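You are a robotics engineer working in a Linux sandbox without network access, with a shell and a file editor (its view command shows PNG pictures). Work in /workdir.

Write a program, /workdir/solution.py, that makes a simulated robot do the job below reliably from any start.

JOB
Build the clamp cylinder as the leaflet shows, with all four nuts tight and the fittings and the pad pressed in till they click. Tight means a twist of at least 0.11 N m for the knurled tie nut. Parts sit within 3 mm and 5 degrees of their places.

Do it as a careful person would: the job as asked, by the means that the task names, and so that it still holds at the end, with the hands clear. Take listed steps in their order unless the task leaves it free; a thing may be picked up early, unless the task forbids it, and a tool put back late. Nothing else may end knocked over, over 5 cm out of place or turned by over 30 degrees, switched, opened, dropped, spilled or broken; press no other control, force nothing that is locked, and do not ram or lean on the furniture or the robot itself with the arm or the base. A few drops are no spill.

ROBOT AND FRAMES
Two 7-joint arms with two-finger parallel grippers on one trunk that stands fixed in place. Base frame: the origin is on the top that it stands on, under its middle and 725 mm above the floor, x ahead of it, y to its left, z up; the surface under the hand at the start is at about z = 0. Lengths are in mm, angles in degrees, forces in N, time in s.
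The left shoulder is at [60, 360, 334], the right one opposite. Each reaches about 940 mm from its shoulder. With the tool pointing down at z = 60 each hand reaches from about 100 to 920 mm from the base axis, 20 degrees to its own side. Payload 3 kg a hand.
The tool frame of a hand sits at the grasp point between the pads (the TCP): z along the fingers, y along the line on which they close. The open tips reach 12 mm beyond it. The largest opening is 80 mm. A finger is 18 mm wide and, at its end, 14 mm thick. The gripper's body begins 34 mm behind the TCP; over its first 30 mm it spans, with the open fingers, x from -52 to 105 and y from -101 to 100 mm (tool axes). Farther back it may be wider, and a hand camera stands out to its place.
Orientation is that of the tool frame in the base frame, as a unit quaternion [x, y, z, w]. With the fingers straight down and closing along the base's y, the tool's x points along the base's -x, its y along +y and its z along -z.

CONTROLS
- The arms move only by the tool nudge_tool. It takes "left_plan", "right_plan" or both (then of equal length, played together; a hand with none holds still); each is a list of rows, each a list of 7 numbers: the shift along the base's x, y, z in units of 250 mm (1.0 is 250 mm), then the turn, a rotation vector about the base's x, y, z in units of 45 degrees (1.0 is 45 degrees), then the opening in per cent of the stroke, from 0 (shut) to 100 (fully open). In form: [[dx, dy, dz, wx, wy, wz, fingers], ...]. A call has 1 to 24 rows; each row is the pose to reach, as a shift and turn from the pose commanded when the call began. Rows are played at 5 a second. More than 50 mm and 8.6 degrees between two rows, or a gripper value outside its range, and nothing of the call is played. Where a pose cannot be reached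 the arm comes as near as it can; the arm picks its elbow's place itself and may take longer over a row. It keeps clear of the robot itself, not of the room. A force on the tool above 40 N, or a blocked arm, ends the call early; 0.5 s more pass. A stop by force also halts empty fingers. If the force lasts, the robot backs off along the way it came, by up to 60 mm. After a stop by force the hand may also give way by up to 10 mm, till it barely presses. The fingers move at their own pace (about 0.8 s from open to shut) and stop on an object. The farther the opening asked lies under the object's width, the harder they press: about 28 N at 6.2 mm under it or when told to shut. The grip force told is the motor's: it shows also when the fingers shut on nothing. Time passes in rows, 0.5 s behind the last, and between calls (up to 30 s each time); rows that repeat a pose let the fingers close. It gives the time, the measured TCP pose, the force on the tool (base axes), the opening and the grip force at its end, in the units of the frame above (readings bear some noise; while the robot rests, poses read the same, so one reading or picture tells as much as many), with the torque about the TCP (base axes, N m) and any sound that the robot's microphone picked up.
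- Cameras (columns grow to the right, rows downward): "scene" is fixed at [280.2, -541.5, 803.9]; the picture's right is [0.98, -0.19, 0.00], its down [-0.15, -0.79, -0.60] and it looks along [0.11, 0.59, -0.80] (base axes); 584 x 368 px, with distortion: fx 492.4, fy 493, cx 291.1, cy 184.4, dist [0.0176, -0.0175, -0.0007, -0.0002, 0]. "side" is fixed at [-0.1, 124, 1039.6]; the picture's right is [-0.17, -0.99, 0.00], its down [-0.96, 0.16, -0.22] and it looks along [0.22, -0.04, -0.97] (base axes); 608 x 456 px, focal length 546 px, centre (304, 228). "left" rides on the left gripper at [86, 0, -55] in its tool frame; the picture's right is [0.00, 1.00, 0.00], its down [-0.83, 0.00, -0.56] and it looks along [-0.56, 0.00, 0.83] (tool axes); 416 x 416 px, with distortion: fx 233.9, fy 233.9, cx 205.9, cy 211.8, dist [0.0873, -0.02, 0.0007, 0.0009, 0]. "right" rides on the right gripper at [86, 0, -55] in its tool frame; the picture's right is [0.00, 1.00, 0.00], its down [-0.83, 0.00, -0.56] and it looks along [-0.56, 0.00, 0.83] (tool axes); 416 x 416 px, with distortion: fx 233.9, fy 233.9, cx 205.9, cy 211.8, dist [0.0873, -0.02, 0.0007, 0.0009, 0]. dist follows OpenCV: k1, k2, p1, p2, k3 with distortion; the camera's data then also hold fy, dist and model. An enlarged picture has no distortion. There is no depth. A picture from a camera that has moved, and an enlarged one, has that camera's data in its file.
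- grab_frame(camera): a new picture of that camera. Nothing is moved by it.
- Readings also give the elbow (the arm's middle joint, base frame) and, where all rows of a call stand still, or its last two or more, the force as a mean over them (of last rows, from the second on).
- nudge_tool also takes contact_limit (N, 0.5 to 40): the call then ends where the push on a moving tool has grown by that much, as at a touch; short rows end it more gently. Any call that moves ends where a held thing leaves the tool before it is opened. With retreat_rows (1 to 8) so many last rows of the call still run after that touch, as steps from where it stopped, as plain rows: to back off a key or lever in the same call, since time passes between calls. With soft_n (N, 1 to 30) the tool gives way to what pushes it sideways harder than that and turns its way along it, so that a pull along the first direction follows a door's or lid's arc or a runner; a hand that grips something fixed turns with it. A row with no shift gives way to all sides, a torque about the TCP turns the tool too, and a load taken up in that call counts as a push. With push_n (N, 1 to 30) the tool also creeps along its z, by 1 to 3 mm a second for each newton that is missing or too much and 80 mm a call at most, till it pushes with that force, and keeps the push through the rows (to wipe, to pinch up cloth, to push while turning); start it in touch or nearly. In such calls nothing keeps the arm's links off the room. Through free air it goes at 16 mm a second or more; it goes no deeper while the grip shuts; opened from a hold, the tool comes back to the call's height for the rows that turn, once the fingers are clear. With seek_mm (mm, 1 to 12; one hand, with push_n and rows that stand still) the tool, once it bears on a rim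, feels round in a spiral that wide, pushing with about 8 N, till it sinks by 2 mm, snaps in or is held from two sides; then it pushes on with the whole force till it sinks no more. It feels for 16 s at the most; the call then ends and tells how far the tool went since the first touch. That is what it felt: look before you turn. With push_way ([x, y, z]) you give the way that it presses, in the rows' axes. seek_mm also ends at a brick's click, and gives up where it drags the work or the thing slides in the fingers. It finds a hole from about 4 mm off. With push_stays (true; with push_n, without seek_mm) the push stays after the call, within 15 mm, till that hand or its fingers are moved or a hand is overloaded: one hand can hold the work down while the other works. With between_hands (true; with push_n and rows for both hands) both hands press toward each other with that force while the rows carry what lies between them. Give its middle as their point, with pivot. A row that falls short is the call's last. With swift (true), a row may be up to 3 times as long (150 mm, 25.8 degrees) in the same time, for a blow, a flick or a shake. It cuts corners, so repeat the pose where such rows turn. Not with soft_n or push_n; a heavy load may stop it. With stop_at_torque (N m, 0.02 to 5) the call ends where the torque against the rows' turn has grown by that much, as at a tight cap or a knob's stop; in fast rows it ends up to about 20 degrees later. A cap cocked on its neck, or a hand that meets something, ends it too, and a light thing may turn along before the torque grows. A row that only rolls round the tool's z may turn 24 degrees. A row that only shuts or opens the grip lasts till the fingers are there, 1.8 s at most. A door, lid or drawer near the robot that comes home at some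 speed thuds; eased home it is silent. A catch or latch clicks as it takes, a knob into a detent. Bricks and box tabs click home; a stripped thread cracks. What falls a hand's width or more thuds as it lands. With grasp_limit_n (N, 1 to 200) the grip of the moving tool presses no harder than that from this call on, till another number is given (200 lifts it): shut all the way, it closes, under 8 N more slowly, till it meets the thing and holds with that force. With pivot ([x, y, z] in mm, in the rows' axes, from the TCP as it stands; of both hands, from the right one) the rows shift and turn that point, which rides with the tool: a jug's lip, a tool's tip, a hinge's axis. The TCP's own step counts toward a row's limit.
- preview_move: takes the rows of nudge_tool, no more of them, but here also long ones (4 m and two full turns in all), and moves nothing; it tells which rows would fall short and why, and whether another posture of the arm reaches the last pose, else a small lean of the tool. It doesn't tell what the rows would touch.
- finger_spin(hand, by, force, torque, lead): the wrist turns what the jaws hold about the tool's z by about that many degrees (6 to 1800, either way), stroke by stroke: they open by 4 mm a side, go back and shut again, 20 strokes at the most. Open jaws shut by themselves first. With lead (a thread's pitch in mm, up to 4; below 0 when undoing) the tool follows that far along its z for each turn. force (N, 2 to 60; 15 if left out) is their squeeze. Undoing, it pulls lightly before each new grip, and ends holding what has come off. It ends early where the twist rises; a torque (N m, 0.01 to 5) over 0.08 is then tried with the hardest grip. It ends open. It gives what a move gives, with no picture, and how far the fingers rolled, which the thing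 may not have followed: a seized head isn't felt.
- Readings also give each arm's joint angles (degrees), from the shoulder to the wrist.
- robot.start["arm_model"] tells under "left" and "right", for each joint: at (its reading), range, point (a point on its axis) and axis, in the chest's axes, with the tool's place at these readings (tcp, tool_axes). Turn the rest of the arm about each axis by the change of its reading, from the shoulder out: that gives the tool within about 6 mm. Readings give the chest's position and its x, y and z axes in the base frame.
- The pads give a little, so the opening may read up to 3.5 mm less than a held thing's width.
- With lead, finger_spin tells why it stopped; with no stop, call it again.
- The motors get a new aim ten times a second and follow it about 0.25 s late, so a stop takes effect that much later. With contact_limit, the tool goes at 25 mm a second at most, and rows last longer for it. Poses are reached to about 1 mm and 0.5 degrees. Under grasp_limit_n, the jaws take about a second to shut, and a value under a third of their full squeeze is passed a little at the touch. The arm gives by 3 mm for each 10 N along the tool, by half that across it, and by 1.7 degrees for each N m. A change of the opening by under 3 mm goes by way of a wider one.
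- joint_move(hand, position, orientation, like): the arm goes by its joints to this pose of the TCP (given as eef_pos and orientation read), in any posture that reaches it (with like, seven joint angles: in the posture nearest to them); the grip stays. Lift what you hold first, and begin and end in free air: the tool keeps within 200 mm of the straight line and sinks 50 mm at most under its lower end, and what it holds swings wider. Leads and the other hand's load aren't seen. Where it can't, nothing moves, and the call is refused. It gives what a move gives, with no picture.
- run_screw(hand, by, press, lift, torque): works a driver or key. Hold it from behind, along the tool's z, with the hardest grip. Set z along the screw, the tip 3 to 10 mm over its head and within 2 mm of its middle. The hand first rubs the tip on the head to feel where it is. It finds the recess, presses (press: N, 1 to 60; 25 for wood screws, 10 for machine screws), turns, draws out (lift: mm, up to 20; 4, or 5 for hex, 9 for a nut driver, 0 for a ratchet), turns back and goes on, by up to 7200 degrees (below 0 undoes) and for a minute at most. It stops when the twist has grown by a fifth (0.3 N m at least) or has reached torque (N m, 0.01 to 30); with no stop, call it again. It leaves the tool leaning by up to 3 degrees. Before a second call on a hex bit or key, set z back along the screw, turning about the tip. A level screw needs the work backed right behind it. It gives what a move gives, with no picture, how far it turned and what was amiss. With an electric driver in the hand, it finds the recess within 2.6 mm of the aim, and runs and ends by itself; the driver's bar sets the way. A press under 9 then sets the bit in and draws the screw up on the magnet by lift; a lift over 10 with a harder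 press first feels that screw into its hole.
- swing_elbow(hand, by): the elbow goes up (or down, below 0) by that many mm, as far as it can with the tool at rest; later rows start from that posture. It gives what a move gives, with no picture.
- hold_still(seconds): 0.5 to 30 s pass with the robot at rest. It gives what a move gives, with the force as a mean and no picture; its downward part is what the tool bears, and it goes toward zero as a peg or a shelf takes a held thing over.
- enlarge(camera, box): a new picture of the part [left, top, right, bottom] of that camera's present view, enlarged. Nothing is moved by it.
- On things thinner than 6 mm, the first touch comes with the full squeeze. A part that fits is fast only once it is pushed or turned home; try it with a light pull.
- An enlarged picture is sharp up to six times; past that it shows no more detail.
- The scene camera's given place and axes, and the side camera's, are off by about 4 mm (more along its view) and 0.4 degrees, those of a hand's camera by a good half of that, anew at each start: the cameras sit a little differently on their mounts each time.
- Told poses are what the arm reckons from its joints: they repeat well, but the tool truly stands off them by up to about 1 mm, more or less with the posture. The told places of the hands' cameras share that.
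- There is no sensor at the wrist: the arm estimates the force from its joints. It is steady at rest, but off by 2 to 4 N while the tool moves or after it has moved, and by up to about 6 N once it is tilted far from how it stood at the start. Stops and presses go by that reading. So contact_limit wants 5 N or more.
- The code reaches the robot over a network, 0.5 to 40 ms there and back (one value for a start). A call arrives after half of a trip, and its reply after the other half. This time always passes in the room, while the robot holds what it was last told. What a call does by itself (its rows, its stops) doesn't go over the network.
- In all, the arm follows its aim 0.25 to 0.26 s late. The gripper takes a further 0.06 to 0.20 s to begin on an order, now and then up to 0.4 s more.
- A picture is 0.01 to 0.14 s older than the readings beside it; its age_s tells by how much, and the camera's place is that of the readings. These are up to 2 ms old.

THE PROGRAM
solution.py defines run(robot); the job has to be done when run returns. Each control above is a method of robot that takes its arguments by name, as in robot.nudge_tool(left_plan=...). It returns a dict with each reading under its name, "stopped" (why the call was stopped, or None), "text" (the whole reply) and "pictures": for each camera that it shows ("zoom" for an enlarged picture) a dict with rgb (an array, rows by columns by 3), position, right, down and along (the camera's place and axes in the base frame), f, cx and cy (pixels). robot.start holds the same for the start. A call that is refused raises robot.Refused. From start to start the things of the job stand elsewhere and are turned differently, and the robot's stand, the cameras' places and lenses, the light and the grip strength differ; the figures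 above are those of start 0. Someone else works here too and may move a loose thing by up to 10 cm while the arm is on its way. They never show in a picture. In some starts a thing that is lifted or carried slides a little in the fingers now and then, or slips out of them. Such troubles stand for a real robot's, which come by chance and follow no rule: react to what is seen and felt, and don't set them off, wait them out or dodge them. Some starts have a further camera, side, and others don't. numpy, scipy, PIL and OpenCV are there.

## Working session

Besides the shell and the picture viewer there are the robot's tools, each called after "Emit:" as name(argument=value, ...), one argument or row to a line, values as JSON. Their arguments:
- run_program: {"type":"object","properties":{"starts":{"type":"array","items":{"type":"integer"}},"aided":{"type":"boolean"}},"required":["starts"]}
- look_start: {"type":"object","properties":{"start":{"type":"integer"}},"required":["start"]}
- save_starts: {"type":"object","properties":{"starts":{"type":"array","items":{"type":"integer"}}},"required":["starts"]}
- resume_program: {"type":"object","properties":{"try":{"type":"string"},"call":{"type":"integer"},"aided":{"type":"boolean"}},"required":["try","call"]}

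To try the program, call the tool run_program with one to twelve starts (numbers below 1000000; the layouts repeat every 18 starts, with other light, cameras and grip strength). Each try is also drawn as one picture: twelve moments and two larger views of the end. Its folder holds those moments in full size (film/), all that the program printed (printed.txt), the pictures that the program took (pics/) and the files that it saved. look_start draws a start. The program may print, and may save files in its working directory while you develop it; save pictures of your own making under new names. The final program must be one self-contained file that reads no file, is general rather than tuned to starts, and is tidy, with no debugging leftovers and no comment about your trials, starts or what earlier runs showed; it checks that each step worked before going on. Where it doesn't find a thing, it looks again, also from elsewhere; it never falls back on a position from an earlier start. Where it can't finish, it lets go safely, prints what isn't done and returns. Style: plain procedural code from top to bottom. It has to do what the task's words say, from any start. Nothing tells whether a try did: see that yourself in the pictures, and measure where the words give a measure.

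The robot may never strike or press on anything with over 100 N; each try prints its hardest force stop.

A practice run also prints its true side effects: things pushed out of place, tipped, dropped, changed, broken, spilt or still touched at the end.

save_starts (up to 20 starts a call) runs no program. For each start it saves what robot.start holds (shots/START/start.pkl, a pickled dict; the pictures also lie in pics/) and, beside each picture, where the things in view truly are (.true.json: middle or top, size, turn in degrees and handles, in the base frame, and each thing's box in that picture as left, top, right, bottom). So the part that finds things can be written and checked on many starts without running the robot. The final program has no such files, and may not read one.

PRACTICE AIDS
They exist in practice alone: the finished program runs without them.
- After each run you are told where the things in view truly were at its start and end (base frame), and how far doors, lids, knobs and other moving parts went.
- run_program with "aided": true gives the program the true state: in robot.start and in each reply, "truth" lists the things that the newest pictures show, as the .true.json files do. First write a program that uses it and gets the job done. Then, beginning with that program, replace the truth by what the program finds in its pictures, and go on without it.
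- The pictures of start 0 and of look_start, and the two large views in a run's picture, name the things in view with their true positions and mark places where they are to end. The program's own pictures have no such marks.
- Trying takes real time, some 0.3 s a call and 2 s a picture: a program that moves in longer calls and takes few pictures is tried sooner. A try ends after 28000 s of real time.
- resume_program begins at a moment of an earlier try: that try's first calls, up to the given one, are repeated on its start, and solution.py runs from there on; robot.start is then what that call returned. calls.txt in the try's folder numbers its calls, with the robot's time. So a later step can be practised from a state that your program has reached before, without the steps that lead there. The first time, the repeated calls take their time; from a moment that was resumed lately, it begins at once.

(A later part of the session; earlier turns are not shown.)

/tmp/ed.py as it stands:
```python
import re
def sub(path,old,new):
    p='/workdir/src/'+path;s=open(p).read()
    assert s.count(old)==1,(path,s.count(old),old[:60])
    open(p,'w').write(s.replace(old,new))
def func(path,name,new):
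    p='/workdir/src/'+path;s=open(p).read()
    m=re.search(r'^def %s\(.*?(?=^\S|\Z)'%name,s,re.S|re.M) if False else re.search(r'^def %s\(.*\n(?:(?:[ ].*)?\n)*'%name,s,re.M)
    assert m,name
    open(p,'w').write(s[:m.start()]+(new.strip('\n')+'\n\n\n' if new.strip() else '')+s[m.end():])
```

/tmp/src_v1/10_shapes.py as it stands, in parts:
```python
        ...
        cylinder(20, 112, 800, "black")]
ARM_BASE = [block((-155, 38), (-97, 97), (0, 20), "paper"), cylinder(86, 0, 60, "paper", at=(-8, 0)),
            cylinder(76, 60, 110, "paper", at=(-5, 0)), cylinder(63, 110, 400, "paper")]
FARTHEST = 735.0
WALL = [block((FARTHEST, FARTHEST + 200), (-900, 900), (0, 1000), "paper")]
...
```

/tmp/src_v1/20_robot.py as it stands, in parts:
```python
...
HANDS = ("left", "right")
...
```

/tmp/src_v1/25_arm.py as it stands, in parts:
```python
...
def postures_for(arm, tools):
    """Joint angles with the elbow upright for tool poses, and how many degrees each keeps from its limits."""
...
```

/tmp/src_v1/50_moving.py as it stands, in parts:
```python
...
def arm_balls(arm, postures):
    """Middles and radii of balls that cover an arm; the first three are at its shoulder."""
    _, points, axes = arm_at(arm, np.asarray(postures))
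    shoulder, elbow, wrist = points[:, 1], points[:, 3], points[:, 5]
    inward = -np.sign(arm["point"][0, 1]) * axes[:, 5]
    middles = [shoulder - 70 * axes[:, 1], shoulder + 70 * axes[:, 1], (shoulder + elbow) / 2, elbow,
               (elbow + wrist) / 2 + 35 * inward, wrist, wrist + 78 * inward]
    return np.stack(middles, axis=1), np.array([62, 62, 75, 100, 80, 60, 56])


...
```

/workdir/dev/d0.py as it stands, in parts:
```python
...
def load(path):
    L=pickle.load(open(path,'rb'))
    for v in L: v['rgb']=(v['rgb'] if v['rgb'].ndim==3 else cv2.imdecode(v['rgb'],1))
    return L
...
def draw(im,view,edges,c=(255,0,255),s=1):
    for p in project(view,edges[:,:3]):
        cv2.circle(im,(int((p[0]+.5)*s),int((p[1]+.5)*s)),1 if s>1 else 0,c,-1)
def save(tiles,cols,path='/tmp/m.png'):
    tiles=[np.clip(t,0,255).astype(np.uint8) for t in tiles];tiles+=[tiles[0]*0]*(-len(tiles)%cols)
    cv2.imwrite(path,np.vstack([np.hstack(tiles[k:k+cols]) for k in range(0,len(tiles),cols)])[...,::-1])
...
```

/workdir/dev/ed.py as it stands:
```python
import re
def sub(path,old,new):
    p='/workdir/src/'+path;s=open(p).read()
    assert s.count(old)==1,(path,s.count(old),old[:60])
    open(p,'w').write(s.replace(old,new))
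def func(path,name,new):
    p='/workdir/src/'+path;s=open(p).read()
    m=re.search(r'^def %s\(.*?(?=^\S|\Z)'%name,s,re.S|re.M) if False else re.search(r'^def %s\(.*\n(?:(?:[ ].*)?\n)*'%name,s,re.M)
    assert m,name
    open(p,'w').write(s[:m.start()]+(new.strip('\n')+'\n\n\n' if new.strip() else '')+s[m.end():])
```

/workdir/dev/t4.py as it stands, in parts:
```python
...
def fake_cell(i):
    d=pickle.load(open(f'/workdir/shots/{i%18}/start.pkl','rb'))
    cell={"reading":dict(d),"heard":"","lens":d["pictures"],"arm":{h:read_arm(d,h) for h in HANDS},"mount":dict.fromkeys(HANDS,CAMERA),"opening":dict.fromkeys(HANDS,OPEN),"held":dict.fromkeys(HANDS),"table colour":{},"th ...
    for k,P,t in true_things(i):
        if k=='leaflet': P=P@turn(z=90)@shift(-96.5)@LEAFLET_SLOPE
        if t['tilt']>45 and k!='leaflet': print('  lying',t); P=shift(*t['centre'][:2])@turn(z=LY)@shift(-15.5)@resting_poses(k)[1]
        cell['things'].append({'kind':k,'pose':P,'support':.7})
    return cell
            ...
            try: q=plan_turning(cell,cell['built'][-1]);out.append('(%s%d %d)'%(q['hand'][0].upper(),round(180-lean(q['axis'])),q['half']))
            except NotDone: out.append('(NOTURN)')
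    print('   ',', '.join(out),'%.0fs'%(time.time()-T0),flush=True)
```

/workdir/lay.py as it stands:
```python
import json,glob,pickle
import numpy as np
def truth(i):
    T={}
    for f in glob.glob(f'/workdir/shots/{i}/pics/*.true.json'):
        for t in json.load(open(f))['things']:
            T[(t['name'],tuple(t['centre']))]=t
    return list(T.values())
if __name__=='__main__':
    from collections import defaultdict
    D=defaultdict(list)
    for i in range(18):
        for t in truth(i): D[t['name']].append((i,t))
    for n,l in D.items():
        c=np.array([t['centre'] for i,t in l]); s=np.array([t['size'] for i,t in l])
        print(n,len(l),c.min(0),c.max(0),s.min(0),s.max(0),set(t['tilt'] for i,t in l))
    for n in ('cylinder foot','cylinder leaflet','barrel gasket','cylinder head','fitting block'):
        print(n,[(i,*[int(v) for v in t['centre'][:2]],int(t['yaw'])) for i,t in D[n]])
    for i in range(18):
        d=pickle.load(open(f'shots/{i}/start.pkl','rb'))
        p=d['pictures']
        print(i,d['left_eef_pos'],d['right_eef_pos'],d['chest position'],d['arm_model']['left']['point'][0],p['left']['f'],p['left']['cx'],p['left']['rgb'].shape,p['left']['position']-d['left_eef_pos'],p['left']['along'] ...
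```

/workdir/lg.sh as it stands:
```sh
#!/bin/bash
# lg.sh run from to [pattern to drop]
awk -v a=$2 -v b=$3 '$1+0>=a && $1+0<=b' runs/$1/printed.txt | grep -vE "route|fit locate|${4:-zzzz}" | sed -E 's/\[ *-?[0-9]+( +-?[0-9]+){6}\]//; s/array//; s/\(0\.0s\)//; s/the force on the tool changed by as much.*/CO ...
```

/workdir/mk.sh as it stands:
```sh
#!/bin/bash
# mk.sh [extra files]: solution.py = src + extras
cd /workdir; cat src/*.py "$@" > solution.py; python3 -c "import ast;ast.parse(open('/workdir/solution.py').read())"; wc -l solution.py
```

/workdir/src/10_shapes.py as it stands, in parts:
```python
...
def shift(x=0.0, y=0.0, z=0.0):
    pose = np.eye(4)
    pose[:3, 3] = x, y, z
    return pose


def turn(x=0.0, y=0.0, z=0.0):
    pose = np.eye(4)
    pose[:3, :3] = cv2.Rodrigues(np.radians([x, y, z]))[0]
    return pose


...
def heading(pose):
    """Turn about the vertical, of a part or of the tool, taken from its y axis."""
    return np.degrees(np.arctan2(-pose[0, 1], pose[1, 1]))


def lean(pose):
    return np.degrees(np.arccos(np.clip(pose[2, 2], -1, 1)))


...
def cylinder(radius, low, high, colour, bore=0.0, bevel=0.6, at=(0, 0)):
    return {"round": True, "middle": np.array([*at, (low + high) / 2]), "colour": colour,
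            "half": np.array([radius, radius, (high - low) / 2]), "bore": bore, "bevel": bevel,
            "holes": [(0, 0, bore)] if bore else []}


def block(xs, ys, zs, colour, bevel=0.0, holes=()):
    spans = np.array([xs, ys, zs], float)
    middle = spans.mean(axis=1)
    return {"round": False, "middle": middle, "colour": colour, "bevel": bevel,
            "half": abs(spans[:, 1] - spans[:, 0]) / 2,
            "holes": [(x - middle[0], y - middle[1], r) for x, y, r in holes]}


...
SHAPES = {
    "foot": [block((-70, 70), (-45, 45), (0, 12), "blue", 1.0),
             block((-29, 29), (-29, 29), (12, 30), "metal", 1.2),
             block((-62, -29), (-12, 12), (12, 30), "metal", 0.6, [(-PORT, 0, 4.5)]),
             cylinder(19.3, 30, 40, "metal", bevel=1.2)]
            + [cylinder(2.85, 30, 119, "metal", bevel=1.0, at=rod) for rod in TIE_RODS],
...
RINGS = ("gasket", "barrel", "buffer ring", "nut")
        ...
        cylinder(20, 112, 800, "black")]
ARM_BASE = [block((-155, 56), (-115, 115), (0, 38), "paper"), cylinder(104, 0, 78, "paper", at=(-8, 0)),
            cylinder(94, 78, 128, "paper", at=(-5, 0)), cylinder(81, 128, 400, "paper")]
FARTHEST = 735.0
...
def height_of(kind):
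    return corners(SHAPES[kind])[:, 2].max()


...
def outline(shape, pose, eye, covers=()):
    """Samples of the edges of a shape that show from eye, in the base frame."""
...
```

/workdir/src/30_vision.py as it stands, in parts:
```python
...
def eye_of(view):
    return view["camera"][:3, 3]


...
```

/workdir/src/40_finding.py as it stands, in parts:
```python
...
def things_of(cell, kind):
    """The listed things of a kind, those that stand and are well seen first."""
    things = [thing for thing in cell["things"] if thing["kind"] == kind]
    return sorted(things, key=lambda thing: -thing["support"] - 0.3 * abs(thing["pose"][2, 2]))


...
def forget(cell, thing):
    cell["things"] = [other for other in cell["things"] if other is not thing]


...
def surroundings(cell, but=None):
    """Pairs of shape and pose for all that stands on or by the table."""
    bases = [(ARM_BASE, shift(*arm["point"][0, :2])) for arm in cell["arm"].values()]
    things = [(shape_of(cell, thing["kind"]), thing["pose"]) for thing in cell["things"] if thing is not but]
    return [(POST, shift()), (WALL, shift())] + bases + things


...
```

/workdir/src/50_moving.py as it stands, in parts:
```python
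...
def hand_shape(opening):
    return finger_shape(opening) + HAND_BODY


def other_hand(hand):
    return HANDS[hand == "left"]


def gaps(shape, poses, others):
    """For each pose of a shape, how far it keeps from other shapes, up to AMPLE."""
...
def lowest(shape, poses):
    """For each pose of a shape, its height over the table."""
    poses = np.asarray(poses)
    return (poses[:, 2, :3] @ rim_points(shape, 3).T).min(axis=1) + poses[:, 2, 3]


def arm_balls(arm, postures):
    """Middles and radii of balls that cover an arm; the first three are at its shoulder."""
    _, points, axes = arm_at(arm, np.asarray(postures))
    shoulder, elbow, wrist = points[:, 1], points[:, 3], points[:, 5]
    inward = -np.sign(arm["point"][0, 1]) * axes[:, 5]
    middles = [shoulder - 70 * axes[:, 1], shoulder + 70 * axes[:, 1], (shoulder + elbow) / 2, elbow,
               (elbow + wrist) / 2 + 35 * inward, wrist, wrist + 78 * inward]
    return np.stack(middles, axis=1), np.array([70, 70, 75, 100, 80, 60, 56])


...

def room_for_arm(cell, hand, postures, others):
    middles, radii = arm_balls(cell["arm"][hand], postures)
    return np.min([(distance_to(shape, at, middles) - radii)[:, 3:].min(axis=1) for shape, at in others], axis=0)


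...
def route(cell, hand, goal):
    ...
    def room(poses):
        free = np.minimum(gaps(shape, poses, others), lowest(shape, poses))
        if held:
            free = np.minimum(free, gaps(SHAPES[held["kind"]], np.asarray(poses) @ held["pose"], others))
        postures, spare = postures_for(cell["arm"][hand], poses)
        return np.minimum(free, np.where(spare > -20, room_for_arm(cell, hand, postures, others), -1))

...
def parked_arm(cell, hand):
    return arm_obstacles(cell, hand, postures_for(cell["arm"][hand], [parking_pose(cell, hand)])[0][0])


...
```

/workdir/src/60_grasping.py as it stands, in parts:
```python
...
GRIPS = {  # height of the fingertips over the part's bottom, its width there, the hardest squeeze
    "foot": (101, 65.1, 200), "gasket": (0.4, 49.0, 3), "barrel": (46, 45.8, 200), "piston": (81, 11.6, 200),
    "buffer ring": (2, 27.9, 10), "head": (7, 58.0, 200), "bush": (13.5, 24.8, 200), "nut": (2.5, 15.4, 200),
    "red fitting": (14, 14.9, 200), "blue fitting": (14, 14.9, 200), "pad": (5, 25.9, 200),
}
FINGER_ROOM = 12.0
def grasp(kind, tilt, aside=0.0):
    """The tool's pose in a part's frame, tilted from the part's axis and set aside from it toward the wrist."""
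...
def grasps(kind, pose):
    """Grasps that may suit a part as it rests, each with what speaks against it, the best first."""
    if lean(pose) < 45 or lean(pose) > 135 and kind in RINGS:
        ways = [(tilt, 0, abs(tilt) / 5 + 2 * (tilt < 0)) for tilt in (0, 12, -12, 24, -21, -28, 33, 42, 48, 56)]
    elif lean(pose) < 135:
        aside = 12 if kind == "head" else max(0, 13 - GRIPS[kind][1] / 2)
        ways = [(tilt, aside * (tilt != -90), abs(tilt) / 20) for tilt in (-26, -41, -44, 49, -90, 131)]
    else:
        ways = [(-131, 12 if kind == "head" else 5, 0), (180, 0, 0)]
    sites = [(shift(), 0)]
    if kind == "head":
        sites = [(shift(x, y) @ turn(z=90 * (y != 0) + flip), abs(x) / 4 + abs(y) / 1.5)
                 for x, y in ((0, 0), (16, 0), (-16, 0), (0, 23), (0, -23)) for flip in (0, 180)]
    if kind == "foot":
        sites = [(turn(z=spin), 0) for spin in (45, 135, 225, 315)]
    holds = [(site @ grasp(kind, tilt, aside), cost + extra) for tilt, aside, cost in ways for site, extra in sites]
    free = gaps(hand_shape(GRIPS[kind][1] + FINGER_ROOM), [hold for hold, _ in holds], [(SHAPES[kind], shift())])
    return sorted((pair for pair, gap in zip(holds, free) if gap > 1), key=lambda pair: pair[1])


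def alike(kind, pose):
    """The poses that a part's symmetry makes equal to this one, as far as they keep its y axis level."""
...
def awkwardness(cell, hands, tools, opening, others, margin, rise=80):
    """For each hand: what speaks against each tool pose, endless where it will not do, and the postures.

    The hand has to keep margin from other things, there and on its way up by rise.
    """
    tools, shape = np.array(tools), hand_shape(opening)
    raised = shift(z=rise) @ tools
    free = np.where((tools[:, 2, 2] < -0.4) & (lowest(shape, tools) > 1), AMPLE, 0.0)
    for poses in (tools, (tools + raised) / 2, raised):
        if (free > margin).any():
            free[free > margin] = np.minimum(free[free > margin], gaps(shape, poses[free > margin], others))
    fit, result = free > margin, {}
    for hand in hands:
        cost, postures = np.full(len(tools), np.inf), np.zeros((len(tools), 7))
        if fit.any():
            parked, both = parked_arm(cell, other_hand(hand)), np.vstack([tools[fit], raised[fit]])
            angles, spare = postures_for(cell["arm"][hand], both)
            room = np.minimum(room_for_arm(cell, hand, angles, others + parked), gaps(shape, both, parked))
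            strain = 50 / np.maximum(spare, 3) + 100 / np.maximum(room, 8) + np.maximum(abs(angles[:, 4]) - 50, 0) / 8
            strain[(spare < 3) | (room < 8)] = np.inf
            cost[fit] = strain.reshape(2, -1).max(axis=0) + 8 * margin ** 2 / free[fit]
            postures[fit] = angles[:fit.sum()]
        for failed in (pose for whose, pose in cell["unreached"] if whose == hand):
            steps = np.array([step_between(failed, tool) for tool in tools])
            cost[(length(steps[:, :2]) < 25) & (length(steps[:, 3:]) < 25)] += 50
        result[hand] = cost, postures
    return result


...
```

```bash
cd /workdir && cat > /tmp/b.py <<'E'
exec(open('/workdir/dev/ed.py').read())
sub('10_shapes.py','''ARM_BASE = [block((-155, 56), (-115, 115), (0, 38), "paper"), cylinder(104, 0, 78, "paper", at=(-8, 0)),
            cylinder(94, 78, 128, "paper", at=(-5, 0)), cylinder(81, 128, 400, "paper")]''','''ARM_BASE = [block((-155, 38), (-97, 97), (0, 20), "paper"), cylinder(86, 0, 60, "paper", at=(-8, 0)),
            cylinder(76, 60, 110, "paper", at=(-5, 0)), cylinder(63, 110, 400, "paper")]
BASE_GUARD = [cylinder(90, 0, 125, "paper"), cylinder(80, 125, 400, "paper")]''')
sub('50_moving.py','np.array([70, 70, 75, 100, 80, 60, 56])','np.array([62, 62, 75, 100, 80, 60, 56])')
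sub('50_moving.py','''def room_for_arm(''','''def guarded_zones(cell):
    """The room round the arms' bases that the robot does not let a hand into."""
    return [(BASE_GUARD, shift(*arm["point"][0, :2])) for arm in cell["arm"].values()]


def room_for_arm(''')
sub('50_moving.py','np.minimum(gaps(shape, poses, others), lowest','np.minimum(gaps(shape, poses, others + guarded_zones(cell)), lowest')
sub('60_grasping.py','''room = np.minimum(room_for_arm(cell, hand, angles, others + parked), gaps(shape, both, parked))''','''room = np.minimum(room_for_arm(cell, hand, angles, others + parked),
                              gaps(shape, both, parked + guarded_zones(cell)))''')
E
python3 /tmp/b.py; sed -i 's/except NotDone: out.append/except TypeError: out.append/' dev/t4.py; (python3 dev/t4.py 1 4 5 6 16 > /tmp/o1 & python3 dev/t4.py 10 14 15 17 9 > /tmp/o2; wait); cat /tmp/o1 /tmp/o2 | grep -vE "check|lying" | sed -E 's/, [a-z]+ +[LR]-?[0-9]* c([0-9]|1[0-9]|2[0-4])\b//g; s/, \([LR]0 46\)//g' | cut -c1-200
```

```text
layout 1 [401. 284.]
    gask R c13, head L42 c47, bush L33 c27, red  R42 c25, blue L12 c25 20s
layout 4 [309. 385.]
    FOOT 4 [  11. -125.    0.    0.    0.   50.] ('right', np.float64(23.95705373264999), 42) 9
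    gask R c14, buff R-28 c52, nut L33 c27, red  R48 c41 31s
layout 5 [308. -37.]
    gask R c14, head L42 c35, (L0 40), red  R42 c26 22s
layout 6 [194.  62.]
    head [ 112.45 -205.82] RELAY ('left', 44, array([340.,  60.]))
    gask R12 c16, barr L33 c36, (R0 40), (R6 46) 31s
layout 16 [617.  10.]
    gask R42 c24, (L0 34), (L0 17), (L0 23) 20s
layout 10 [218.  83.]
    FOOT 1 [ 42.  -3.   0.   0.   0. -50.] ('right', np.float64(13.283126053889973), 0) 10
    gask R24 c17, head R24 c31, nut R48 c32, red  L42 c26, blue L33 c25 34s
layout 14 [312. 285.]
    buffer ring [167. 315.] RELAY None
    buffer ring NO PLAN
    red fitting [102. 199.] RELAY ('right', 28, array([310.,   0.]))
    red fitting NO PLAN
    gask L42 c24, barr L24 c25, head R33 c49, (NOTURN) 49s
layout 15 [270. -10.]
    FOOT 0 [ 30. -10.   0.   0.   0.   0.] ('left', np.float64(13.787557911249738), 0) 9
    gask R c14, head L24 c39, red  L42 c28 27s
layout 17 [377. 229.]
    gask L33 c29, barr R33 c28, buff L48 c31, bush L48 c38, nut R-21 c26, red  L56 c36 22s
layout 9 [319.   8.]
    FOOT 1 [-19.  52.   0.   0.   0.   0.] ('right', np.float64(13.038774746360062), 0) 7
    gask R c13, bush L56 c30, nut R-12 c27, nut L42 c25, red  L-44 c49 26s
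```

```bash
cd /workdir && cat > /tmp/b.py <<'E'
exec(open('/workdir/dev/ed.py').read())
sub('60_grasping.py','''room = np.minimum(room_for_arm(cell, hand, angles, others + parked),
                              gaps(shape, both, parked + guarded_zones(cell)))''','''room = np.minimum(room_for_arm(cell, hand, angles, others + parked), gaps(shape, both, parked))
            leeway = gaps(shape, both, guarded_zones(cell))''')
sub('60_grasping.py','''            strain[(spare < 3) | (room < 8)] = np.inf''','''            strain += 4 * np.maximum(14 - leeway, 0)
            strain[(spare < 3) | (room < 8) | (leeway < 0)] = np.inf''')
sub('60_grasping.py','''33, 42, 48, 56)]
''','''33, 42, 48, 56)]
        ways += [(tilt, 4, 22) for tilt in (-29, 50, 53)]
''')
E
python3 /tmp/b.py; (python3 dev/t4.py 1 4 5 > /tmp/o1 & python3 dev/t4.py 14 6 > /tmp/o2; wait); cat /tmp/o1 /tmp/o2 | grep -vE "check|lying" | sed -E 's/, [a-z]+ +[LR]-?[0-9]* c([0-9]|1[0-9]|2[0-4])\b//g; s/, \([LR]0 46\)//g' | cut -c1-200
```

```text
layout 1 [401. 284.]
    gask R c13, head L42 c47, bush L33 c27, red  R42 c25, blue L12 c25 23s
layout 4 [309. 385.]
    FOOT 4 [  11. -125.    0.    0.    0.   50.] ('right', np.float64(23.95705373264999), 42) 12
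    gask R c14, buff R-28 c62, nut L33 c27, red  R48 c39 36s
layout 5 [308. -37.]
    gask R c14, head L42 c40, (L0 40), red  R42 c26 27s
layout 14 [312. 285.]
    buffer ring [167. 315.] RELAY None
    buffer ring NO PLAN
    NO ROUTE right [256.34 277.04 106.97]
    NO ROUTE right [174.02 233.8  106.86]
    gask L42 c24, barr L24 c25, head R33 c49, (NOTURN), red  R50 c100 63s
layout 6 [194.  62.]
    head [ 112.45 -205.82] RELAY ('left', 44, array([340.,  60.]))
    gask R12 c16, barr L33 c36, (R0 40), (R6 46) 35s
```

```bash
cd /workdir && cat > /tmp/a.py <<'E'
__name__='x'
exec(open('/workdir/dev/t4.py').read())
cell=fake_cell(14);print([(t['kind'][:5],t['pose'][:2,3].astype(int).tolist()) for t in cell['things']],heading(things_of(cell,'foot')[0]['pose']))
th=things_of(cell,'buffer ring')[0];ft=things_of(cell,'foot')[0];forget(cell,ft);oth=surroundings(cell,th);k='buffer ring';sh=hand_shape(40)
for hold,c in grasps(k,th['pose']):
    T=np.array([p@hold for p in alike(k,th['pose'])]);both=np.vstack([T,shift(z=80)@T]);m=lambda a:a.reshape(2,-1).min(0)
    lee=m(gaps(sh,both,guarded_zones(cell)));fr=m(gaps(sh,both,oth));low=lowest(sh,T)
    for h in HANDS:
        q,sp=postures_for(cell['arm'][h],both);pk=parked_arm(cell,other_hand(h));ra=m(room_for_arm(cell,h,q,oth+pk));rh=m(gaps(sh,both,pk));sp=m(sp)
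        s=np.min([lee,fr-2.5,ra-8,rh-8,sp-3],0);i=s.argmax()
        if s[i]>-14: print(h,round(np.degrees(np.arcsin(hold[2,0]))),c,'yaw %d lee %.0f free %.0f arm %.0f hand %.0f spare %.0f low %.1f'%(heading(T[i]),lee[i],fr[i],ra[i],rh[i],sp[i],low[i]))
E
python3 /tmp/a.py
```

```text
[('foot', [312, 285]), ('gaske', [303, 394]), ('barre', [380, 556]), ('pisto', [318, 170]), ('buffe', [167, 315]), ('head', [112, 110]), ('bush', [459, 180]), ('nut', [281, 85]), ('nut', [490, -92]), ('nut', [294, -85]), ('nut', [290, 16]), ('red f', [102, 199]), ('blue ', [173, 234]), ('pad', [400, 414]), ('fitti', [445, 50]), ('leafl', [526, 391])] 3.0000000000000004
left 12 2.4 yaw -173 lee -11 free -11 arm 3 hand 30 spare -1 low -283.3
left 24 4.8 yaw -173 lee 1 free -5 arm 14 hand 30 spare 5 low -275.3
left -21 6.2 yaw 7 lee -7 free -7 arm 12 hand 30 spare 4 low -278.5
left 33 6.6 yaw -173 lee 4 free 2 arm 25 hand 30 spare 11 low -261.3
left -28 7.6 yaw 7 lee -1 free -2 arm 17 hand 30 spare 8 low -269.9
left 42 8.4 yaw -173 lee 5 free 8 arm 13 hand 30 spare 16 low -240.7
left 48 9.6 yaw -13 lee -2 free 3 arm 29 hand 30 spare 1 low 1.8
right 48 9.6 yaw -13 lee -2 free 3 arm 12 hand 30 spare 42 low 1.8
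left 56 11.2 yaw -3 lee 9 free 14 arm 49 hand 30 spare 6 low -6.1
right 56 11.2 yaw -3 lee 9 free 14 arm 43 hand 30 spare 34 low -6.1
left -29 22 yaw 7 lee 4 free 2 arm 19 hand 30 spare 8 low -268.3
left 50 22 yaw -13 lee 5 free 6 arm 36 hand 30 spare 3 low 0.8
right 50 22 yaw -13 lee 5 free 6 arm 23 hand 30 spare 41 low 0.8
left 53 22 yaw -13 lee 10 free 6 arm 43 hand 30 spare 5 low -2.6
right 53 22 yaw -3 lee 7 free 17 arm 35 hand 30 spare 35 low -2.6
```

```bash
cd /workdir && cat > /tmp/b.py <<'E'
exec(open('/workdir/dev/ed.py').read())
func('60_grasping.py','grasps','''
def grasps(kind, pose):
    """Grasps that may suit a part as it rests, each with what speaks against it, the best first."""
    if lean(pose) < 45 or lean(pose) > 135 and kind in RINGS:
        holds = [(grasp(kind, tilt), abs(tilt) / 5 + 2 * (tilt < 0)) for tilt in (0, 12, -12, 24, -21, -28, 33, 42, 48, 56)]
        holds += [(shift(z=min(2.5, height_of(kind) / 4)) @ grasp(kind, tilt, 4), 22) for tilt in (-30, 51.5)]
    elif lean(pose) < 135:
        aside = 12 if kind == "head" else max(0, 13 - GRIPS[kind][1] / 2)
        holds = [(grasp(kind, tilt, aside * (tilt != -90)), abs(tilt) / 20) for tilt in (-26, -41, -44, 49, -90, 131)]
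    else:
        holds = [(grasp(kind, -131, 12 if kind == "head" else 5), 0), (grasp(kind, 180), 0)]
    sites = [(shift(), 0)]
    if kind == "head":
        sites = [(shift(x, y) @ turn(z=90 * (y != 0) + flip), abs(x) / 4 + abs(y) / 1.5)
                 for x, y in ((0, 0), (16, 0), (-16, 0), (0, 23), (0, -23)) for flip in (0, 180)]
    if kind == "foot":
        sites = [(turn(z=spin), 0) for spin in (45, 135, 225, 315)]
    holds = [(site @ hold, cost + extra) for hold, cost in holds for site, extra in sites]
    free = gaps(hand_shape(GRIPS[kind][1] + FINGER_ROOM), [hold for hold, _ in holds], [(SHAPES[kind], shift())])
    return sorted((pair for pair, gap in zip(holds, free) if gap > 1), key=lambda pair: pair[1])
''')
E
python3 /tmp/b.py; (python3 dev/t4.py 4 > /tmp/o1 & python3 dev/t4.py 14 > /tmp/o2; wait); cat /tmp/o1 /tmp/o2 | grep -vE "check|lying" | cut -c1-700
```

```text
layout 4 [309. 385.]
    FOOT 4 [  11. -125.    0.    0.    0.   50.] ('right', np.float64(23.95705373264999), 42) 11
    gask R c14 0.9s 13/368(0.1s) 7/181(0.1s), barr R c12 0.7s 4/147(0.0s) 7/227(0.2s), pist R c17 1.7s 8/173(0.0s) 9/262(0.0s), buff L51 c48 0.9s 20/384(0.1s) 9/207(0.1s), head R24 c26 4.0s 14/378(0.0s) 23/210(0.1s), bush R c16 1.2s 17/160(0.3s) 13/215(0.1s), nut R c15 1.1s 11/152(0.1s) 12/183(0.1s), (R0 46), nut L33 c27 1.6s 24/387(0.1s) 13/184(0.1s), (R0 46), nut L24 c19 1.7s 11/160(0.1s) 13/184(0.1s), (R0 46), nut R12 c20 1.8s 20/384(0.1s) 9/184(0.1s), (R0 46), red  R48 c39 0.5s 9/159(0.0s) 31/120(0.2s), blue R c14 1.0s 20/147(0.1s) 8/186(0.1s), pad R24 c18 1.6s 14/200(0.3s) 10/208(0.1s) 34s
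layout 14 [312. 285.]
    FOOT 0 [28. -5.  0.  0.  0. 25.] ('right', np.float64(15.916241130283318), 12) 7
    gask L42 c24 1.4s 9/358(0.0s) 7/182(0.1s), barr L24 c23 1.5s 7/148(0.0s) 8/228(0.0s), pist R c16 1.5s 22/389(0.1s) 8/262(0.2s), buff R51 c98 0.7s 28/165(0.9s) 24/207(0.9s), head R33 c47 2.2s 18/157(0.9s) 16/210(0.1s), bush R c16 1.4s 9/145(0.1s) 7/215(0.1s), nut R c14 1.3s 10/160(0.2s) 9/183(0.1s), (R0 46), nut R c16 1.4s 13/164(0.2s) 10/183(0.1s), (R0 46), nut R c13 0.9s 6/153(0.0s) 9/183(0.1s), (R0 46), nut R12 c16 1.4s 20/161(0.1s) 12/184(0.1s), (R3 46), red  R48 c43 1.5s 21/161(0.8s) 42/107(3.1s), blue R-12 c24 1.3s 50/148(1.1s) 40/186(0.9s), pad L24 c23 1.6s 10/369(0.1s) 8/208(0.1s) 36s
```

```bash
cd /workdir && ./mk.sh dev/dbg.py && python3 -m pyflakes solution.py 2>/dev/null | head; cat > ev.sh <<'E'
#!/bin/bash
# ev.sh run: steps and events
for d in runs/$1*; do echo "== $d"; grep -E "=====|!!|Not done|could not|not parked" $d/printed.txt | awk '/=====/{printf "%d:%s ",$1,substr($4,1,4);next} {printf "\n   %s\n",substr($0,1,130)}' | grep -v '^$' | head -${2:-14}; done
E
chmod +x ev.sh
```

```text
1767 solution.py
```

Emit:
run_program(
  starts=[5,8,9,14],
)

```text
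start 5: the program ran to its end; ended at 240 s after 189 calls; force stops 0; side effects: none; picture: runs/025_start5/film.png
truly, at the start (base frame, mm): cylinder foot middle [308.0, -37.0, 60.0], turned -129.0 degrees; barrel gasket middle [314.0, 160.0, 14.0], turned -62.0 degrees; cylinder barrel middle [302.0, 330.0, 30.0], turned -80.0 degrees; piston middle [131.0, 22.0, 50.0], turned -86.0 degrees; buffer ring middle [432.0, 313.0, 5.0], turned 153.0 degrees; cylinder head middle [59.0, -131.0, 10.0], turned 153.0 degrees; rod bush middle [581.0, -153.0, 11.0], turned -113.0 degrees; knurled tie nut middle [421.0, -92.0, 7.0], turned 105.0 degrees; knurled tie nut middle [436.0, -139.0, 7.0], turned -42.0 degrees; knurled tie nut middle [228.0, -187.0, 7.0], turned 175.0 degrees; knurled tie nut middle [162.0, -68.0, 7.0], turned 72.0 degrees; red air fitting middle [370.0, -174.0, 16.0], turned -126.0 degrees; blue air fitting middle [241.0, -153.0, 16.0], turned -6.0 degrees; pressure pad middle [434.0, 227.0, 9.0], turned 161.0 degrees; cylinder leaflet middle [609.0, 214.0, 133.0], turned -88.0 degrees; fitting block middle [445.0, -250.0, 10.0], turned -90.0 degrees
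truly, at the end (base frame, mm): cylinder foot middle [308.0, -37.0, 60.0], turned -129.0 degrees; barrel gasket middle [307.0, -38.0, 32.0], turned -102.0 degrees; cylinder barrel middle [308.0, -37.0, 64.0], turned -10.0 degrees; piston middle [308.0, -36.0, 90.0], turned -77.0 degrees; buffer ring middle [308.0, -37.0, 61.0], turned 133.0 degrees; cylinder head middle [59.0, -131.0, 10.0], turned 153.0 degrees; rod bush middle [581.0, -153.0, 11.0], turned -113.0 degrees; knurled tie nut middle [421.0, -92.0, 7.0], turned 105.0 degrees; knurled tie nut middle [436.0, -139.0, 7.0], turned -42.0 degrees; knurled tie nut middle [228.0, -187.0, 7.0], turned 175.0 degrees; knurled tie nut middle [162.0, -68.0, 7.0], turned 72.0 degrees; red air fitting middle [370.0, -174.0, 16.0], turned -126.0 degrees; blue air fitting middle [241.0, -153.0, 16.0], turned -6.0 degrees; pressure pad middle [434.0, 227.0, 9.0], turned 161.0 degrees













































































































































































































































































































































































































































































































































































































































































































































































































































































































































































































































































































































































































































































































































































































































































































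


























































































































































































































































































































































































































































































































































































































































END t=240 real=422 built=4 ['157 head: the fingers do not get to the part', '164 head: the fingers do not get to the part', '170 head: the fingers do not get to the part', '177 head: the fingers do not get to the part', '183 head: the fingers do not get to the part', '190 head: the fingers do not get to the part', '196 head: the fingers do not get to the part', '202 head: the fingers do not get to the part']

start 8: the program ran to its end; ended at 1033 s after 732 calls; force stops 0; side effects: none; picture: runs/025_start8/film.png
truly, at the start (base frame, mm): cylinder foot middle [434.0, 230.0, 60.0], turned -89.0 degrees; barrel gasket middle [212.0, 46.0, 14.0], turned -81.0 degrees; cylinder barrel middle [263.0, -61.0, 30.0], turned -28.0 degrees; piston middle [268.0, 242.0, 50.0], turned 107.0 degrees; buffer ring middle [347.0, 304.0, 5.0], turned 75.0 degrees; cylinder head middle [412.0, -91.0, 10.0], turned -103.0 degrees; rod bush middle [207.0, -148.0, 11.0], turned 93.0 degrees; knurled tie nut middle [337.0, -55.0, 7.0], turned 155.0 degrees; knurled tie nut middle [333.0, -212.0, 7.0], turned 140.0 degrees; knurled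 tie nut middle [234.0, -267.0, 7.0], turned 149.0 degrees; knurled tie nut middle [316.0, -162.0, 7.0], turned -3.0 degrees; red air fitting middle [527.0, -119.0, 16.0], turned 46.0 degrees; blue air fitting middle [339.0, -290.0, 16.0], turned -120.0 degrees; pressure pad middle [461.0, 69.0, 9.0], turned -12.0 degrees; cylinder leaflet middle [621.0, 150.0, 133.0], turned -88.0 degrees; fitting block middle [445.0, -250.0, 10.0], turned -90.0 degrees
truly, at the end (base frame, mm): cylinder foot middle [433.0, 227.0, 60.0], turned -88.0 degrees; barrel gasket middle [433.0, 227.0, 32.0], turned -78.0 degrees; cylinder barrel middle [433.0, 227.0, 64.0], turned 20.0 degrees; piston middle [434.0, 227.0, 90.0], turned 88.0 degrees; buffer ring middle [434.0, 227.0, 61.0], turned 79.0 degrees; cylinder head middle [450.0, 228.0, 100.0], turned 2.0 degrees; rod bush middle [434.0, 226.0, 109.0], turned 3.0 degrees; knurled tie nut middle [455.0, 206.0, 117.0], turned 84.0 degrees; knurled tie nut middle [413.0, 205.0, 117.0], turned -162.0 degrees; knurled tie nut middle [411.0, 247.0, 117.0], turned 84.0 degrees; knurled tie nut middle [453.0, 248.0, 117.0], turned 13.0 degrees; red air fitting middle [431.0, 276.0, 36.0], turned -151.0 degrees; blue air fitting middle [341.0, -60.0, 16.0], turned -140.0 degrees; pressure pad middle [461.0, 69.0, 9.0], turned -12.0 degrees







































































































































































































































































































































































































































































































































































































































































































































































































































































































































































































































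









































































































































































































































































































































































































































































































































































































































































































































































































































































































































































































































































































































END t=1033 real=2135 built=11 ['137 head: the fingers do not get to the part', '164 head: the fingers do not get to the part', '180 head: the fingers do not get to the part', '192 head: the fingers do not get to the part', '786 blue fitting: the part does not click', '798 blue fitting: the part does not click', '828 blue fitting: the part does not click', '840 blue fitting: the part does not click']

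start 9: the program ran to its end; ended at 1193 s after 702 calls; force stops 1, the hardest at 40 N; side effects: none; picture: runs/025_start9/film.png
truly, at the start (base frame, mm): cylinder foot middle [319.0, 8.0, 60.0], turned 63.0 degrees; barrel gasket middle [252.0, 222.0, 14.0], turned -87.0 degrees; cylinder barrel middle [399.0, 145.0, 30.0], turned -128.0 degrees; piston middle [252.0, 305.0, 50.0], turned 34.0 degrees; buffer ring middle [145.0, -42.0, 5.0], turned -15.0 degrees; cylinder head middle [212.0, -141.0, 10.0], turned 98.0 degrees; rod bush middle [580.0, 40.0, 11.0], turned 62.0 degrees; knurled tie nut middle [458.0, 139.0, 7.0], turned 63.0 degrees; knurled tie nut middle [234.0, 117.0, 7.0], turned -170.0 degrees; knurled tie nut middle [222.0, -310.0, 7.0], turned 152.0 degrees; knurled tie nut middle [375.0, -170.0, 7.0], turned 112.0 degrees; red air fitting middle [405.0, -135.0, 8.0], turned -126.0 degrees; blue air fitting middle [422.0, 60.0, 16.0], turned 29.0 degrees; pressure pad middle [329.0, 162.0, 9.0], turned 24.0 degrees; cylinder leaflet middle [588.0, 289.0, 133.0], turned -88.0 degrees; fitting block middle [443.0, -129.0, 10.0], turned -91.0 degrees
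truly, at the end (base frame, mm): cylinder foot middle [317.0, 9.0, 60.0], turned 63.0 degrees; barrel gasket middle [317.0, 9.0, 32.0], turned 177.0 degrees; cylinder barrel middle [316.0, 9.0, 64.0], turned -146.0 degrees; piston middle [316.0, 9.0, 90.0], turned 27.0 degrees; buffer ring middle [317.0, 8.0, 61.0], turned -62.0 degrees; cylinder head middle [323.0, 24.0, 100.0], turned 63.0 degrees; rod bush middle [316.0, 9.0, 109.0], turned -111.0 degrees; knurled tie nut middle [345.0, 19.0, 117.0], turned 35.0 degrees; knurled tie nut middle [307.0, 37.0, 117.0], turned 157.0 degrees; knurled tie nut middle [326.0, -19.0, 117.0], turned 84.0 degrees; knurled tie nut middle [289.0, 0.0, 117.0], turned 78.0 degrees; red air fitting middle [405.0, -135.0, 8.0], turned -126.0 degrees; blue air fitting middle [422.0, 60.0, 16.0], turned 29.0 degrees; pressure pad middle [329.0, 162.0, 9.0], turned 24.0 degrees

































































































































































































































































































































































































































































































































































































































































































































































































































































































































































































































































































































































































































































































































































































































































































































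










































































































































































































































































































































































































































































































































































































END t=1193 real=2173 built=10 ['127 gasket: the part does not go in', '129 gasket: SLIDE [ 1.4  0.1 -6.9 -0.   6.6 -0. ]', '154 gasket: the part does not go in', '158 gasket: SLIDE [-0.   0.2 -1.3 -0.   1.6  0. ]', '165 gasket: the part is no longer where it was seen', '638 nut: SLIDE [ 1.2 -0.   0.5  0.   4.5 -0. ]', '884 red fitting: no hand can take the part where it lies', '912 red fitting: no hand can take the part where it lies']

start 14: the program ran to its end; ended at 226 s after 162 calls; force stops 0; side effects: none; picture: runs/025_start14/film.png
truly, at the start (base frame, mm): cylinder foot middle [312.0, 285.0, 60.0], turned 3.0 degrees; barrel gasket middle [303.0, 394.0, 14.0], turned -121.0 degrees; cylinder barrel middle [380.0, 556.0, 30.0], turned -177.0 degrees; piston middle [318.0, 170.0, 50.0], turned 75.0 degrees; buffer ring middle [167.0, 315.0, 5.0], turned -43.0 degrees; cylinder head middle [100.0, 121.0, 10.0], turned 140.0 degrees; rod bush middle [459.0, 180.0, 11.0], turned 16.0 degrees; knurled tie nut middle [281.0, 85.0, 7.0], turned 76.0 degrees; knurled tie nut middle [490.0, -92.0, 7.0], turned 163.0 degrees; knurled tie nut middle [294.0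, -85.0, 7.0], turned 80.0 degrees; knurled tie nut middle [290.0, 16.0, 7.0], turned -168.0 degrees; red air fitting middle [102.0, 199.0, 16.0], turned -162.0 degrees; blue air fitting middle [173.0, 234.0, 16.0], turned 129.0 degrees; pressure pad middle [400.0, 414.0, 9.0], turned -32.0 degrees; fitting block middle [445.0, 50.0, 10.0], turned -90.0 degrees; cylinder leaflet middle [623.0, 393.0, 133.0], turned -89.0 degrees
truly, at the end (base frame, mm): cylinder foot middle [379.0, 280.0, 60.0], turned 3.0 degrees; barrel gasket middle [379.0, 280.0, 32.0], turned -168.0 degrees; cylinder barrel middle [379.0, 280.0, 64.0], turned 147.0 degrees; piston middle [379.0, 279.0, 90.0], turned 99.0 degrees; buffer ring middle [167.0, 315.0, 5.0], turned -43.0 degrees; cylinder head middle [100.0, 121.0, 10.0], turned 140.0 degrees; rod bush middle [459.0, 180.0, 11.0], turned 16.0 degrees; knurled tie nut middle [281.0, 85.0, 7.0], turned 76.0 degrees; knurled tie nut middle [490.0, -92.0, 7.0], turned 163.0 degrees; knurled tie nut middle [294.0, -85.0, 7.0], turned 80.0 degrees; knurled tie nut middle [290.0, 16.0, 7.0], turned -168.0 degrees; red air fitting middle [102.0, 199.0, 16.0], turned -162.0 degrees; blue air fitting middle [173.0, 234.0, 16.0], turned 129.0 degrees; pressure pad middle [400.0, 414.0, 9.0], turned -32.0 degrees









































































































































































































































































































































































































































































































































































































































































































































































































































































































































































































































































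





























































































































































































































































































































































































































































































































































































































































































































































































































































































































































































































































END t=226 real=359 built=3 ['57 foot: SLIDE [ 0.8 -0.1  2.1 -0.   0.6  0. ]', '163 buffer ring: the fingers do not get to the part', '168 buffer ring: the hand has no way to its goal', '172 buffer ring: the hand has no way to its goal', '176 buffer ring: the hand has no way to its goal', '184 buffer ring: the hand has no way to its goal', '190 buffer ring: the hand has no way to its goal', '193 buffer ring: the hand has no way to its goal']
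```

```bash
cd /workdir; ./lg.sh 025_start8 120 140 "fit_in_v" | head -30;  cat > /tmp/a.py <<'E'
exec(open('/workdir/dev/d0.py').read())
L=load('/workdir/runs/025_start8/log.pkl')
V=[v for v in L if len(v['built'])==4 and 'look_at_part' in v['by']][:12]
T=[]
for v in V:
    im=cv2.resize(v['rgb'],None,fx=.6,fy=.6)
    for th in v['things']:
        if th['kind']=='head': draw(im,v,outline(SHAPES['head'],th['pose'],eye_of(v),v['hand']),s=.6)
    T.append(im)
print([v['t'] for v in V])
save(T,6)
E
python3 /tmp/a.py
```

```text
 120.8 #114 r nudge 1 [432.8, 230.1, 157.5] F [2.4, 0.8, 0.2] w 26.7 9.6 
 120.8 line_up [433.7 231. 55.2] h1 l0 (12.0s)
 124.7 #115 r nudge 17 {'cl': 6} [432.3, 230.5, 108.3] F [1.3, -0.7, 1.4] w 26.7 9.3 
 124.7 lower want 39.0 got 39.2 off [-0.7 -0.4] (7.8s)
 125.6 #116 r nudge 1 [432.3, 230.5, 108.2] F [0.9, -0.1, 1.9] w 39.7 0.0 
 127.1 #117 r nudge 5 [432.5, 231.2, 170.0] F [-0.5, -0.2, -1.2] w 39.7 0.0 
 127.1 fit is_seated v64 0.56 [0.3 0.7 0. 0. 0. 0. ]
 127.1 is_seated True (2.5s)
 127.1 add_part ========== head call 119 real 237
 127.1 plan_transfer ('right', 15, 'tilt 0', '[415.8 -76.6 -0. ] h167 l0') (2.0s)
 132.3 #120 r nudge 11 [416.5, -77.0, 99.3] F [-1.0, 0.4, 0.7] w 69.9 0.1 
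 132.3 recognise v66 ['nut', 'pad'] -> None (1.3s)
 132.3 recognise v67 ['nut'] -> None (0.6s)
 132.3 fit pick_up v68 0.56 [-0. 1.7 0. 0. 0. -0.1]
 135.6 #125 r nudge 4 [415.9, -75.0, 38.5] F [1.2, 0.5, 0.9] w 69.9 0.0 
 135.6 fit pick_up v69 0.48 [-0.3 -0.1 0. 0. 0. -0.1]
 137.0 #127 r nudge 4 {'cl': 8} [415.8, -75.3, 30.9] F [0.9, -2.4, 3.1] w 69.9 0.5 row 4: CONTACT
 137.0 !! Setback in pick_up: the fingers do not get to the part
 138.5 #128 r nudge 5 [415.7, -74.8, 99.8] F [-0.5, -0.3, -0.8] w 69.9 0.0 
 138.5 add_part ========== head call 128 real 257
 138.5 plan_transfer ('left', 20, 'tilt 0', '[415.6 -74.9 -0. ] h167 l0') (3.6s)
[127.1, 132.3, 135.6, 157.8, 162.4, 174.0, 178.3, 188.1, 190.0, 199.9, 202.4, 205.3]
```

View /tmp/m.png

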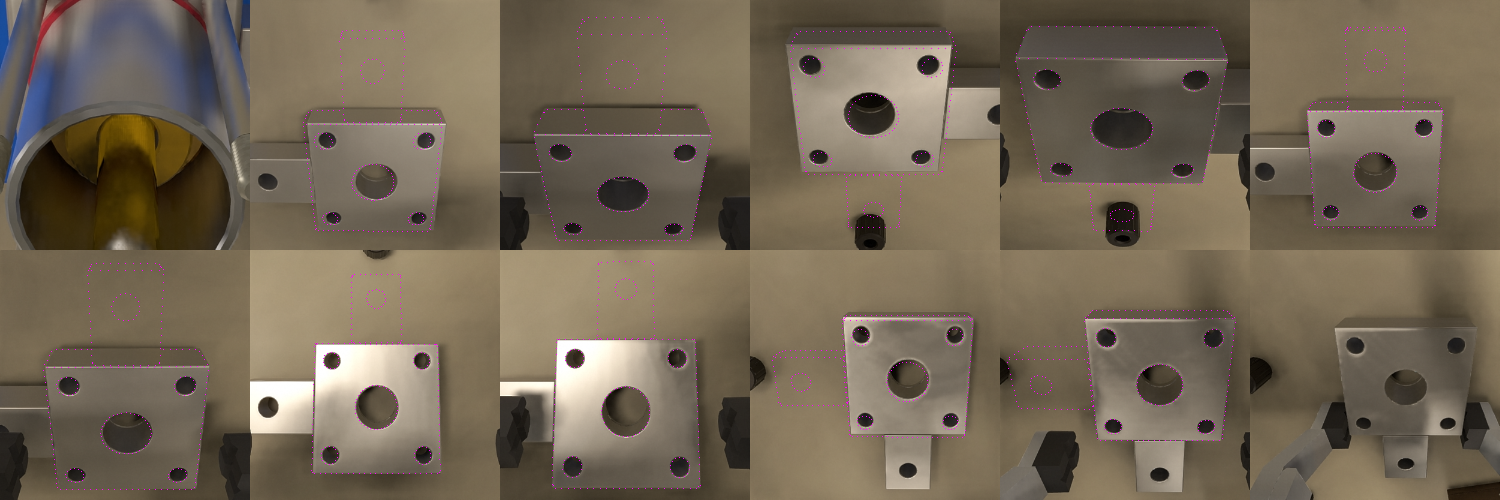

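```bash
cd /workdir && awk '$1+0>=133 && $1+0<=172' runs/025_start5/printed.txt | grep -E "#|plan_tr|REFU" | sed -E 's/F \[[^]]*\] w [0-9. ]+//' | tr -s ' ' | cut -c1-150 | head -22; echo; awk '$1+0>=140 && $1+0<=185' runs/025_start14/printed.txt | grep -E "#|plan_tr|REFU|route" | sed -E 's/F \[[^]]*\] w [0-9. ]+//' | tr -s ' ' | cut -c1-150 | head -24
```

```text
 133.1 #115 r nudge 5 [307.6, -36.9, 169.5] [ 69 -7 -17 154 -4 32 95] 
 133.1 plan_transfer ('left', 37, 'tilt 42', '[ 70.9 -136.9 -0. ] h153 l0') (3.5s)
 142.1 #118 r nudge 20 [249.9, -629.8, 400.0] [ 8 -64 -43 143 -37 92 38] 
 145.4 #119 r joint 0 [249.1, -630.8, 400.0] [-55 -42 0 146 0 75 0] 
 150.9 #120 l nudge 24 [297.0, -58.2, 175.9] [ 4 21 49 124 11 63 34] 
 153.0 #121 l nudge 7 [74.6, -138.1, 100.0] [ 31 40 48 119 3 59 49] 
 153.0 REFUSED joint_move the robot refused joint_move: it found no way there; nothing moved
 154.4 #123 l swing 0 [74.5, -138.2, 100.2] [ 52 30 26 118 21 62 37] 
 156.7 #127 l nudge 3 [75.2, -138.8, 82.9] [ 52 33 26 117 20 61 37] 
 157.8 #128 l nudge 3 [74.9, -138.2, 128.0] [ 51 27 27 118 21 65 38] 
 157.8 plan_transfer ('left', 87, 'tilt 42', '[ 74.1 -139.1 -0. ] h153 l0') (3.4s)
 161.9 #129 l nudge 1 [76.9, -141.7, 100.8] [ 53 31 25 117 21 63 37] 
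 161.9 REFUSED joint_move the robot refused joint_move: it found no way there; nothing moved
 162.9 #131 l swing 0 [77.4, -141.5, 100.7] [ 58 29 19 117 24 64 35] 
 164.0 #134 l nudge 3 [77.5, -141.2, 90.9] [ 59 31 19 116 24 63 34] 
 165.2 #135 l nudge 3 [77.7, -140.9, 135.6] [ 57 25 20 117 24 68 36] 
 165.2 plan_transfer ('left', 135, 'tilt 42', '[ 74.5 -138.9 -0. ] h153 l0') (3.6s)
 169.4 #136 l nudge 1 [76.7, -140.1, 99.8] [ 58 30 20 117 24 64 35] 
 170.4 #139 l nudge 3 [77.1, -140.6, 88.5] [ 58 31 20 117 24 63 34] 
 171.6 #140 l nudge 3 [77.3, -140.3, 133.5] [ 57 26 21 117 24 67 36] 
 171.6 plan_transfer ('left', 185, 'tilt 42', '[ 74.4 -138.9 -0. ] h153 l0') (3.4s)

 142.2 #105 r nudge 8 [379.6, 279.7, 261.7] [ 58 33 6 81 -4 65 -27] 
 143.5 #108 r nudge 3 [380.1, 281.4, 219.7] [ 59 36 4 83 -3 60 -28] 
 144.5 #110 r nudge 1 [379.0, 280.5, 216.7] [ 59 36 4 83 -2 60 -28] 
 149.8 #111 r nudge 24 {'contact_limit': 6} [379.0, 280.6, 146.5] [ 59 41 5 85 -3 53 -27] 
 151.5 #112 r nudge 6 {'contact_limit': 6} [380.0, 280.7, 133.5] [ 59 42 5 85 -3 52 -27] 
 152.3 #113 r nudge 1 {'contact_limit': 6} [379.6, 280.4, 133.5] [ 59 42 4 85 -3 51 -27] 
 153.6 #114 r nudge 1 [379.6, 280.1, 133.4] [ 59 42 5 85 -4 51 -27] 
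 154.7 #115 r nudge 3 [379.6, 280.1, 173.8] [ 59 39 5 85 -3 55 -27] 
 154.7 plan_transfer ('right', 83, 'tilt 52', '[169.1 314.3 0. ] h-0 l0') (0.7s)
 154.7 route 24 (0.6s)
 161.7 #118 r nudge 24 [178.5, 309.4, 97.3] [60 59 12 66 32 85 48] 
 162.6 #121 r nudge 4 [178.9, 309.2, 97.0] [60 59 12 66 32 85 48] row 1 (right hand): the arm was blocked (arm near the robot's body); the commanded p
 163.7 #122 r nudge 3 [178.7, 309.2, 141.9] [60 54 12 68 32 87 50] 
 163.7 plan_transfer ('right', 96, 'tilt 52', '[167. 314.9 0. ] h10 l0') (0.8s)
 163.7 route 10 (0.1s)
 166.9 #123 r nudge 10 [172.7, 308.5, 107.5] [ 56 38 20 106 73 34 51] 
 166.9 REFUSED joint_move the robot refused joint_move: it found no way there; nothing moved
 168.0 #125 r swing 0 [172.4, 308.6, 107.6] [ 66 37 8 106 80 40 50] 
 169.1 #126 r nudge 3 [172.3, 308.0, 152.1] [ 66 31 8 108 77 41 55] 
 169.1 plan_transfer ('right', 135, 'tilt 52', '[167. 314.9 0. ] h10 l0') (0.9s)
 169.1 route 8 (0.1s)
 171.9 #127 r nudge 8 [175.0, 314.0, 108.5] [64 52 5 77 44 77 49] 
 171.9 REFUSED joint_move the robot refused joint_move: it found no way there; nothing moved
 173.1 #129 r nudge 3 [174.8, 314.2, 154.1] [64 47 6 78 43 79 52] 
```

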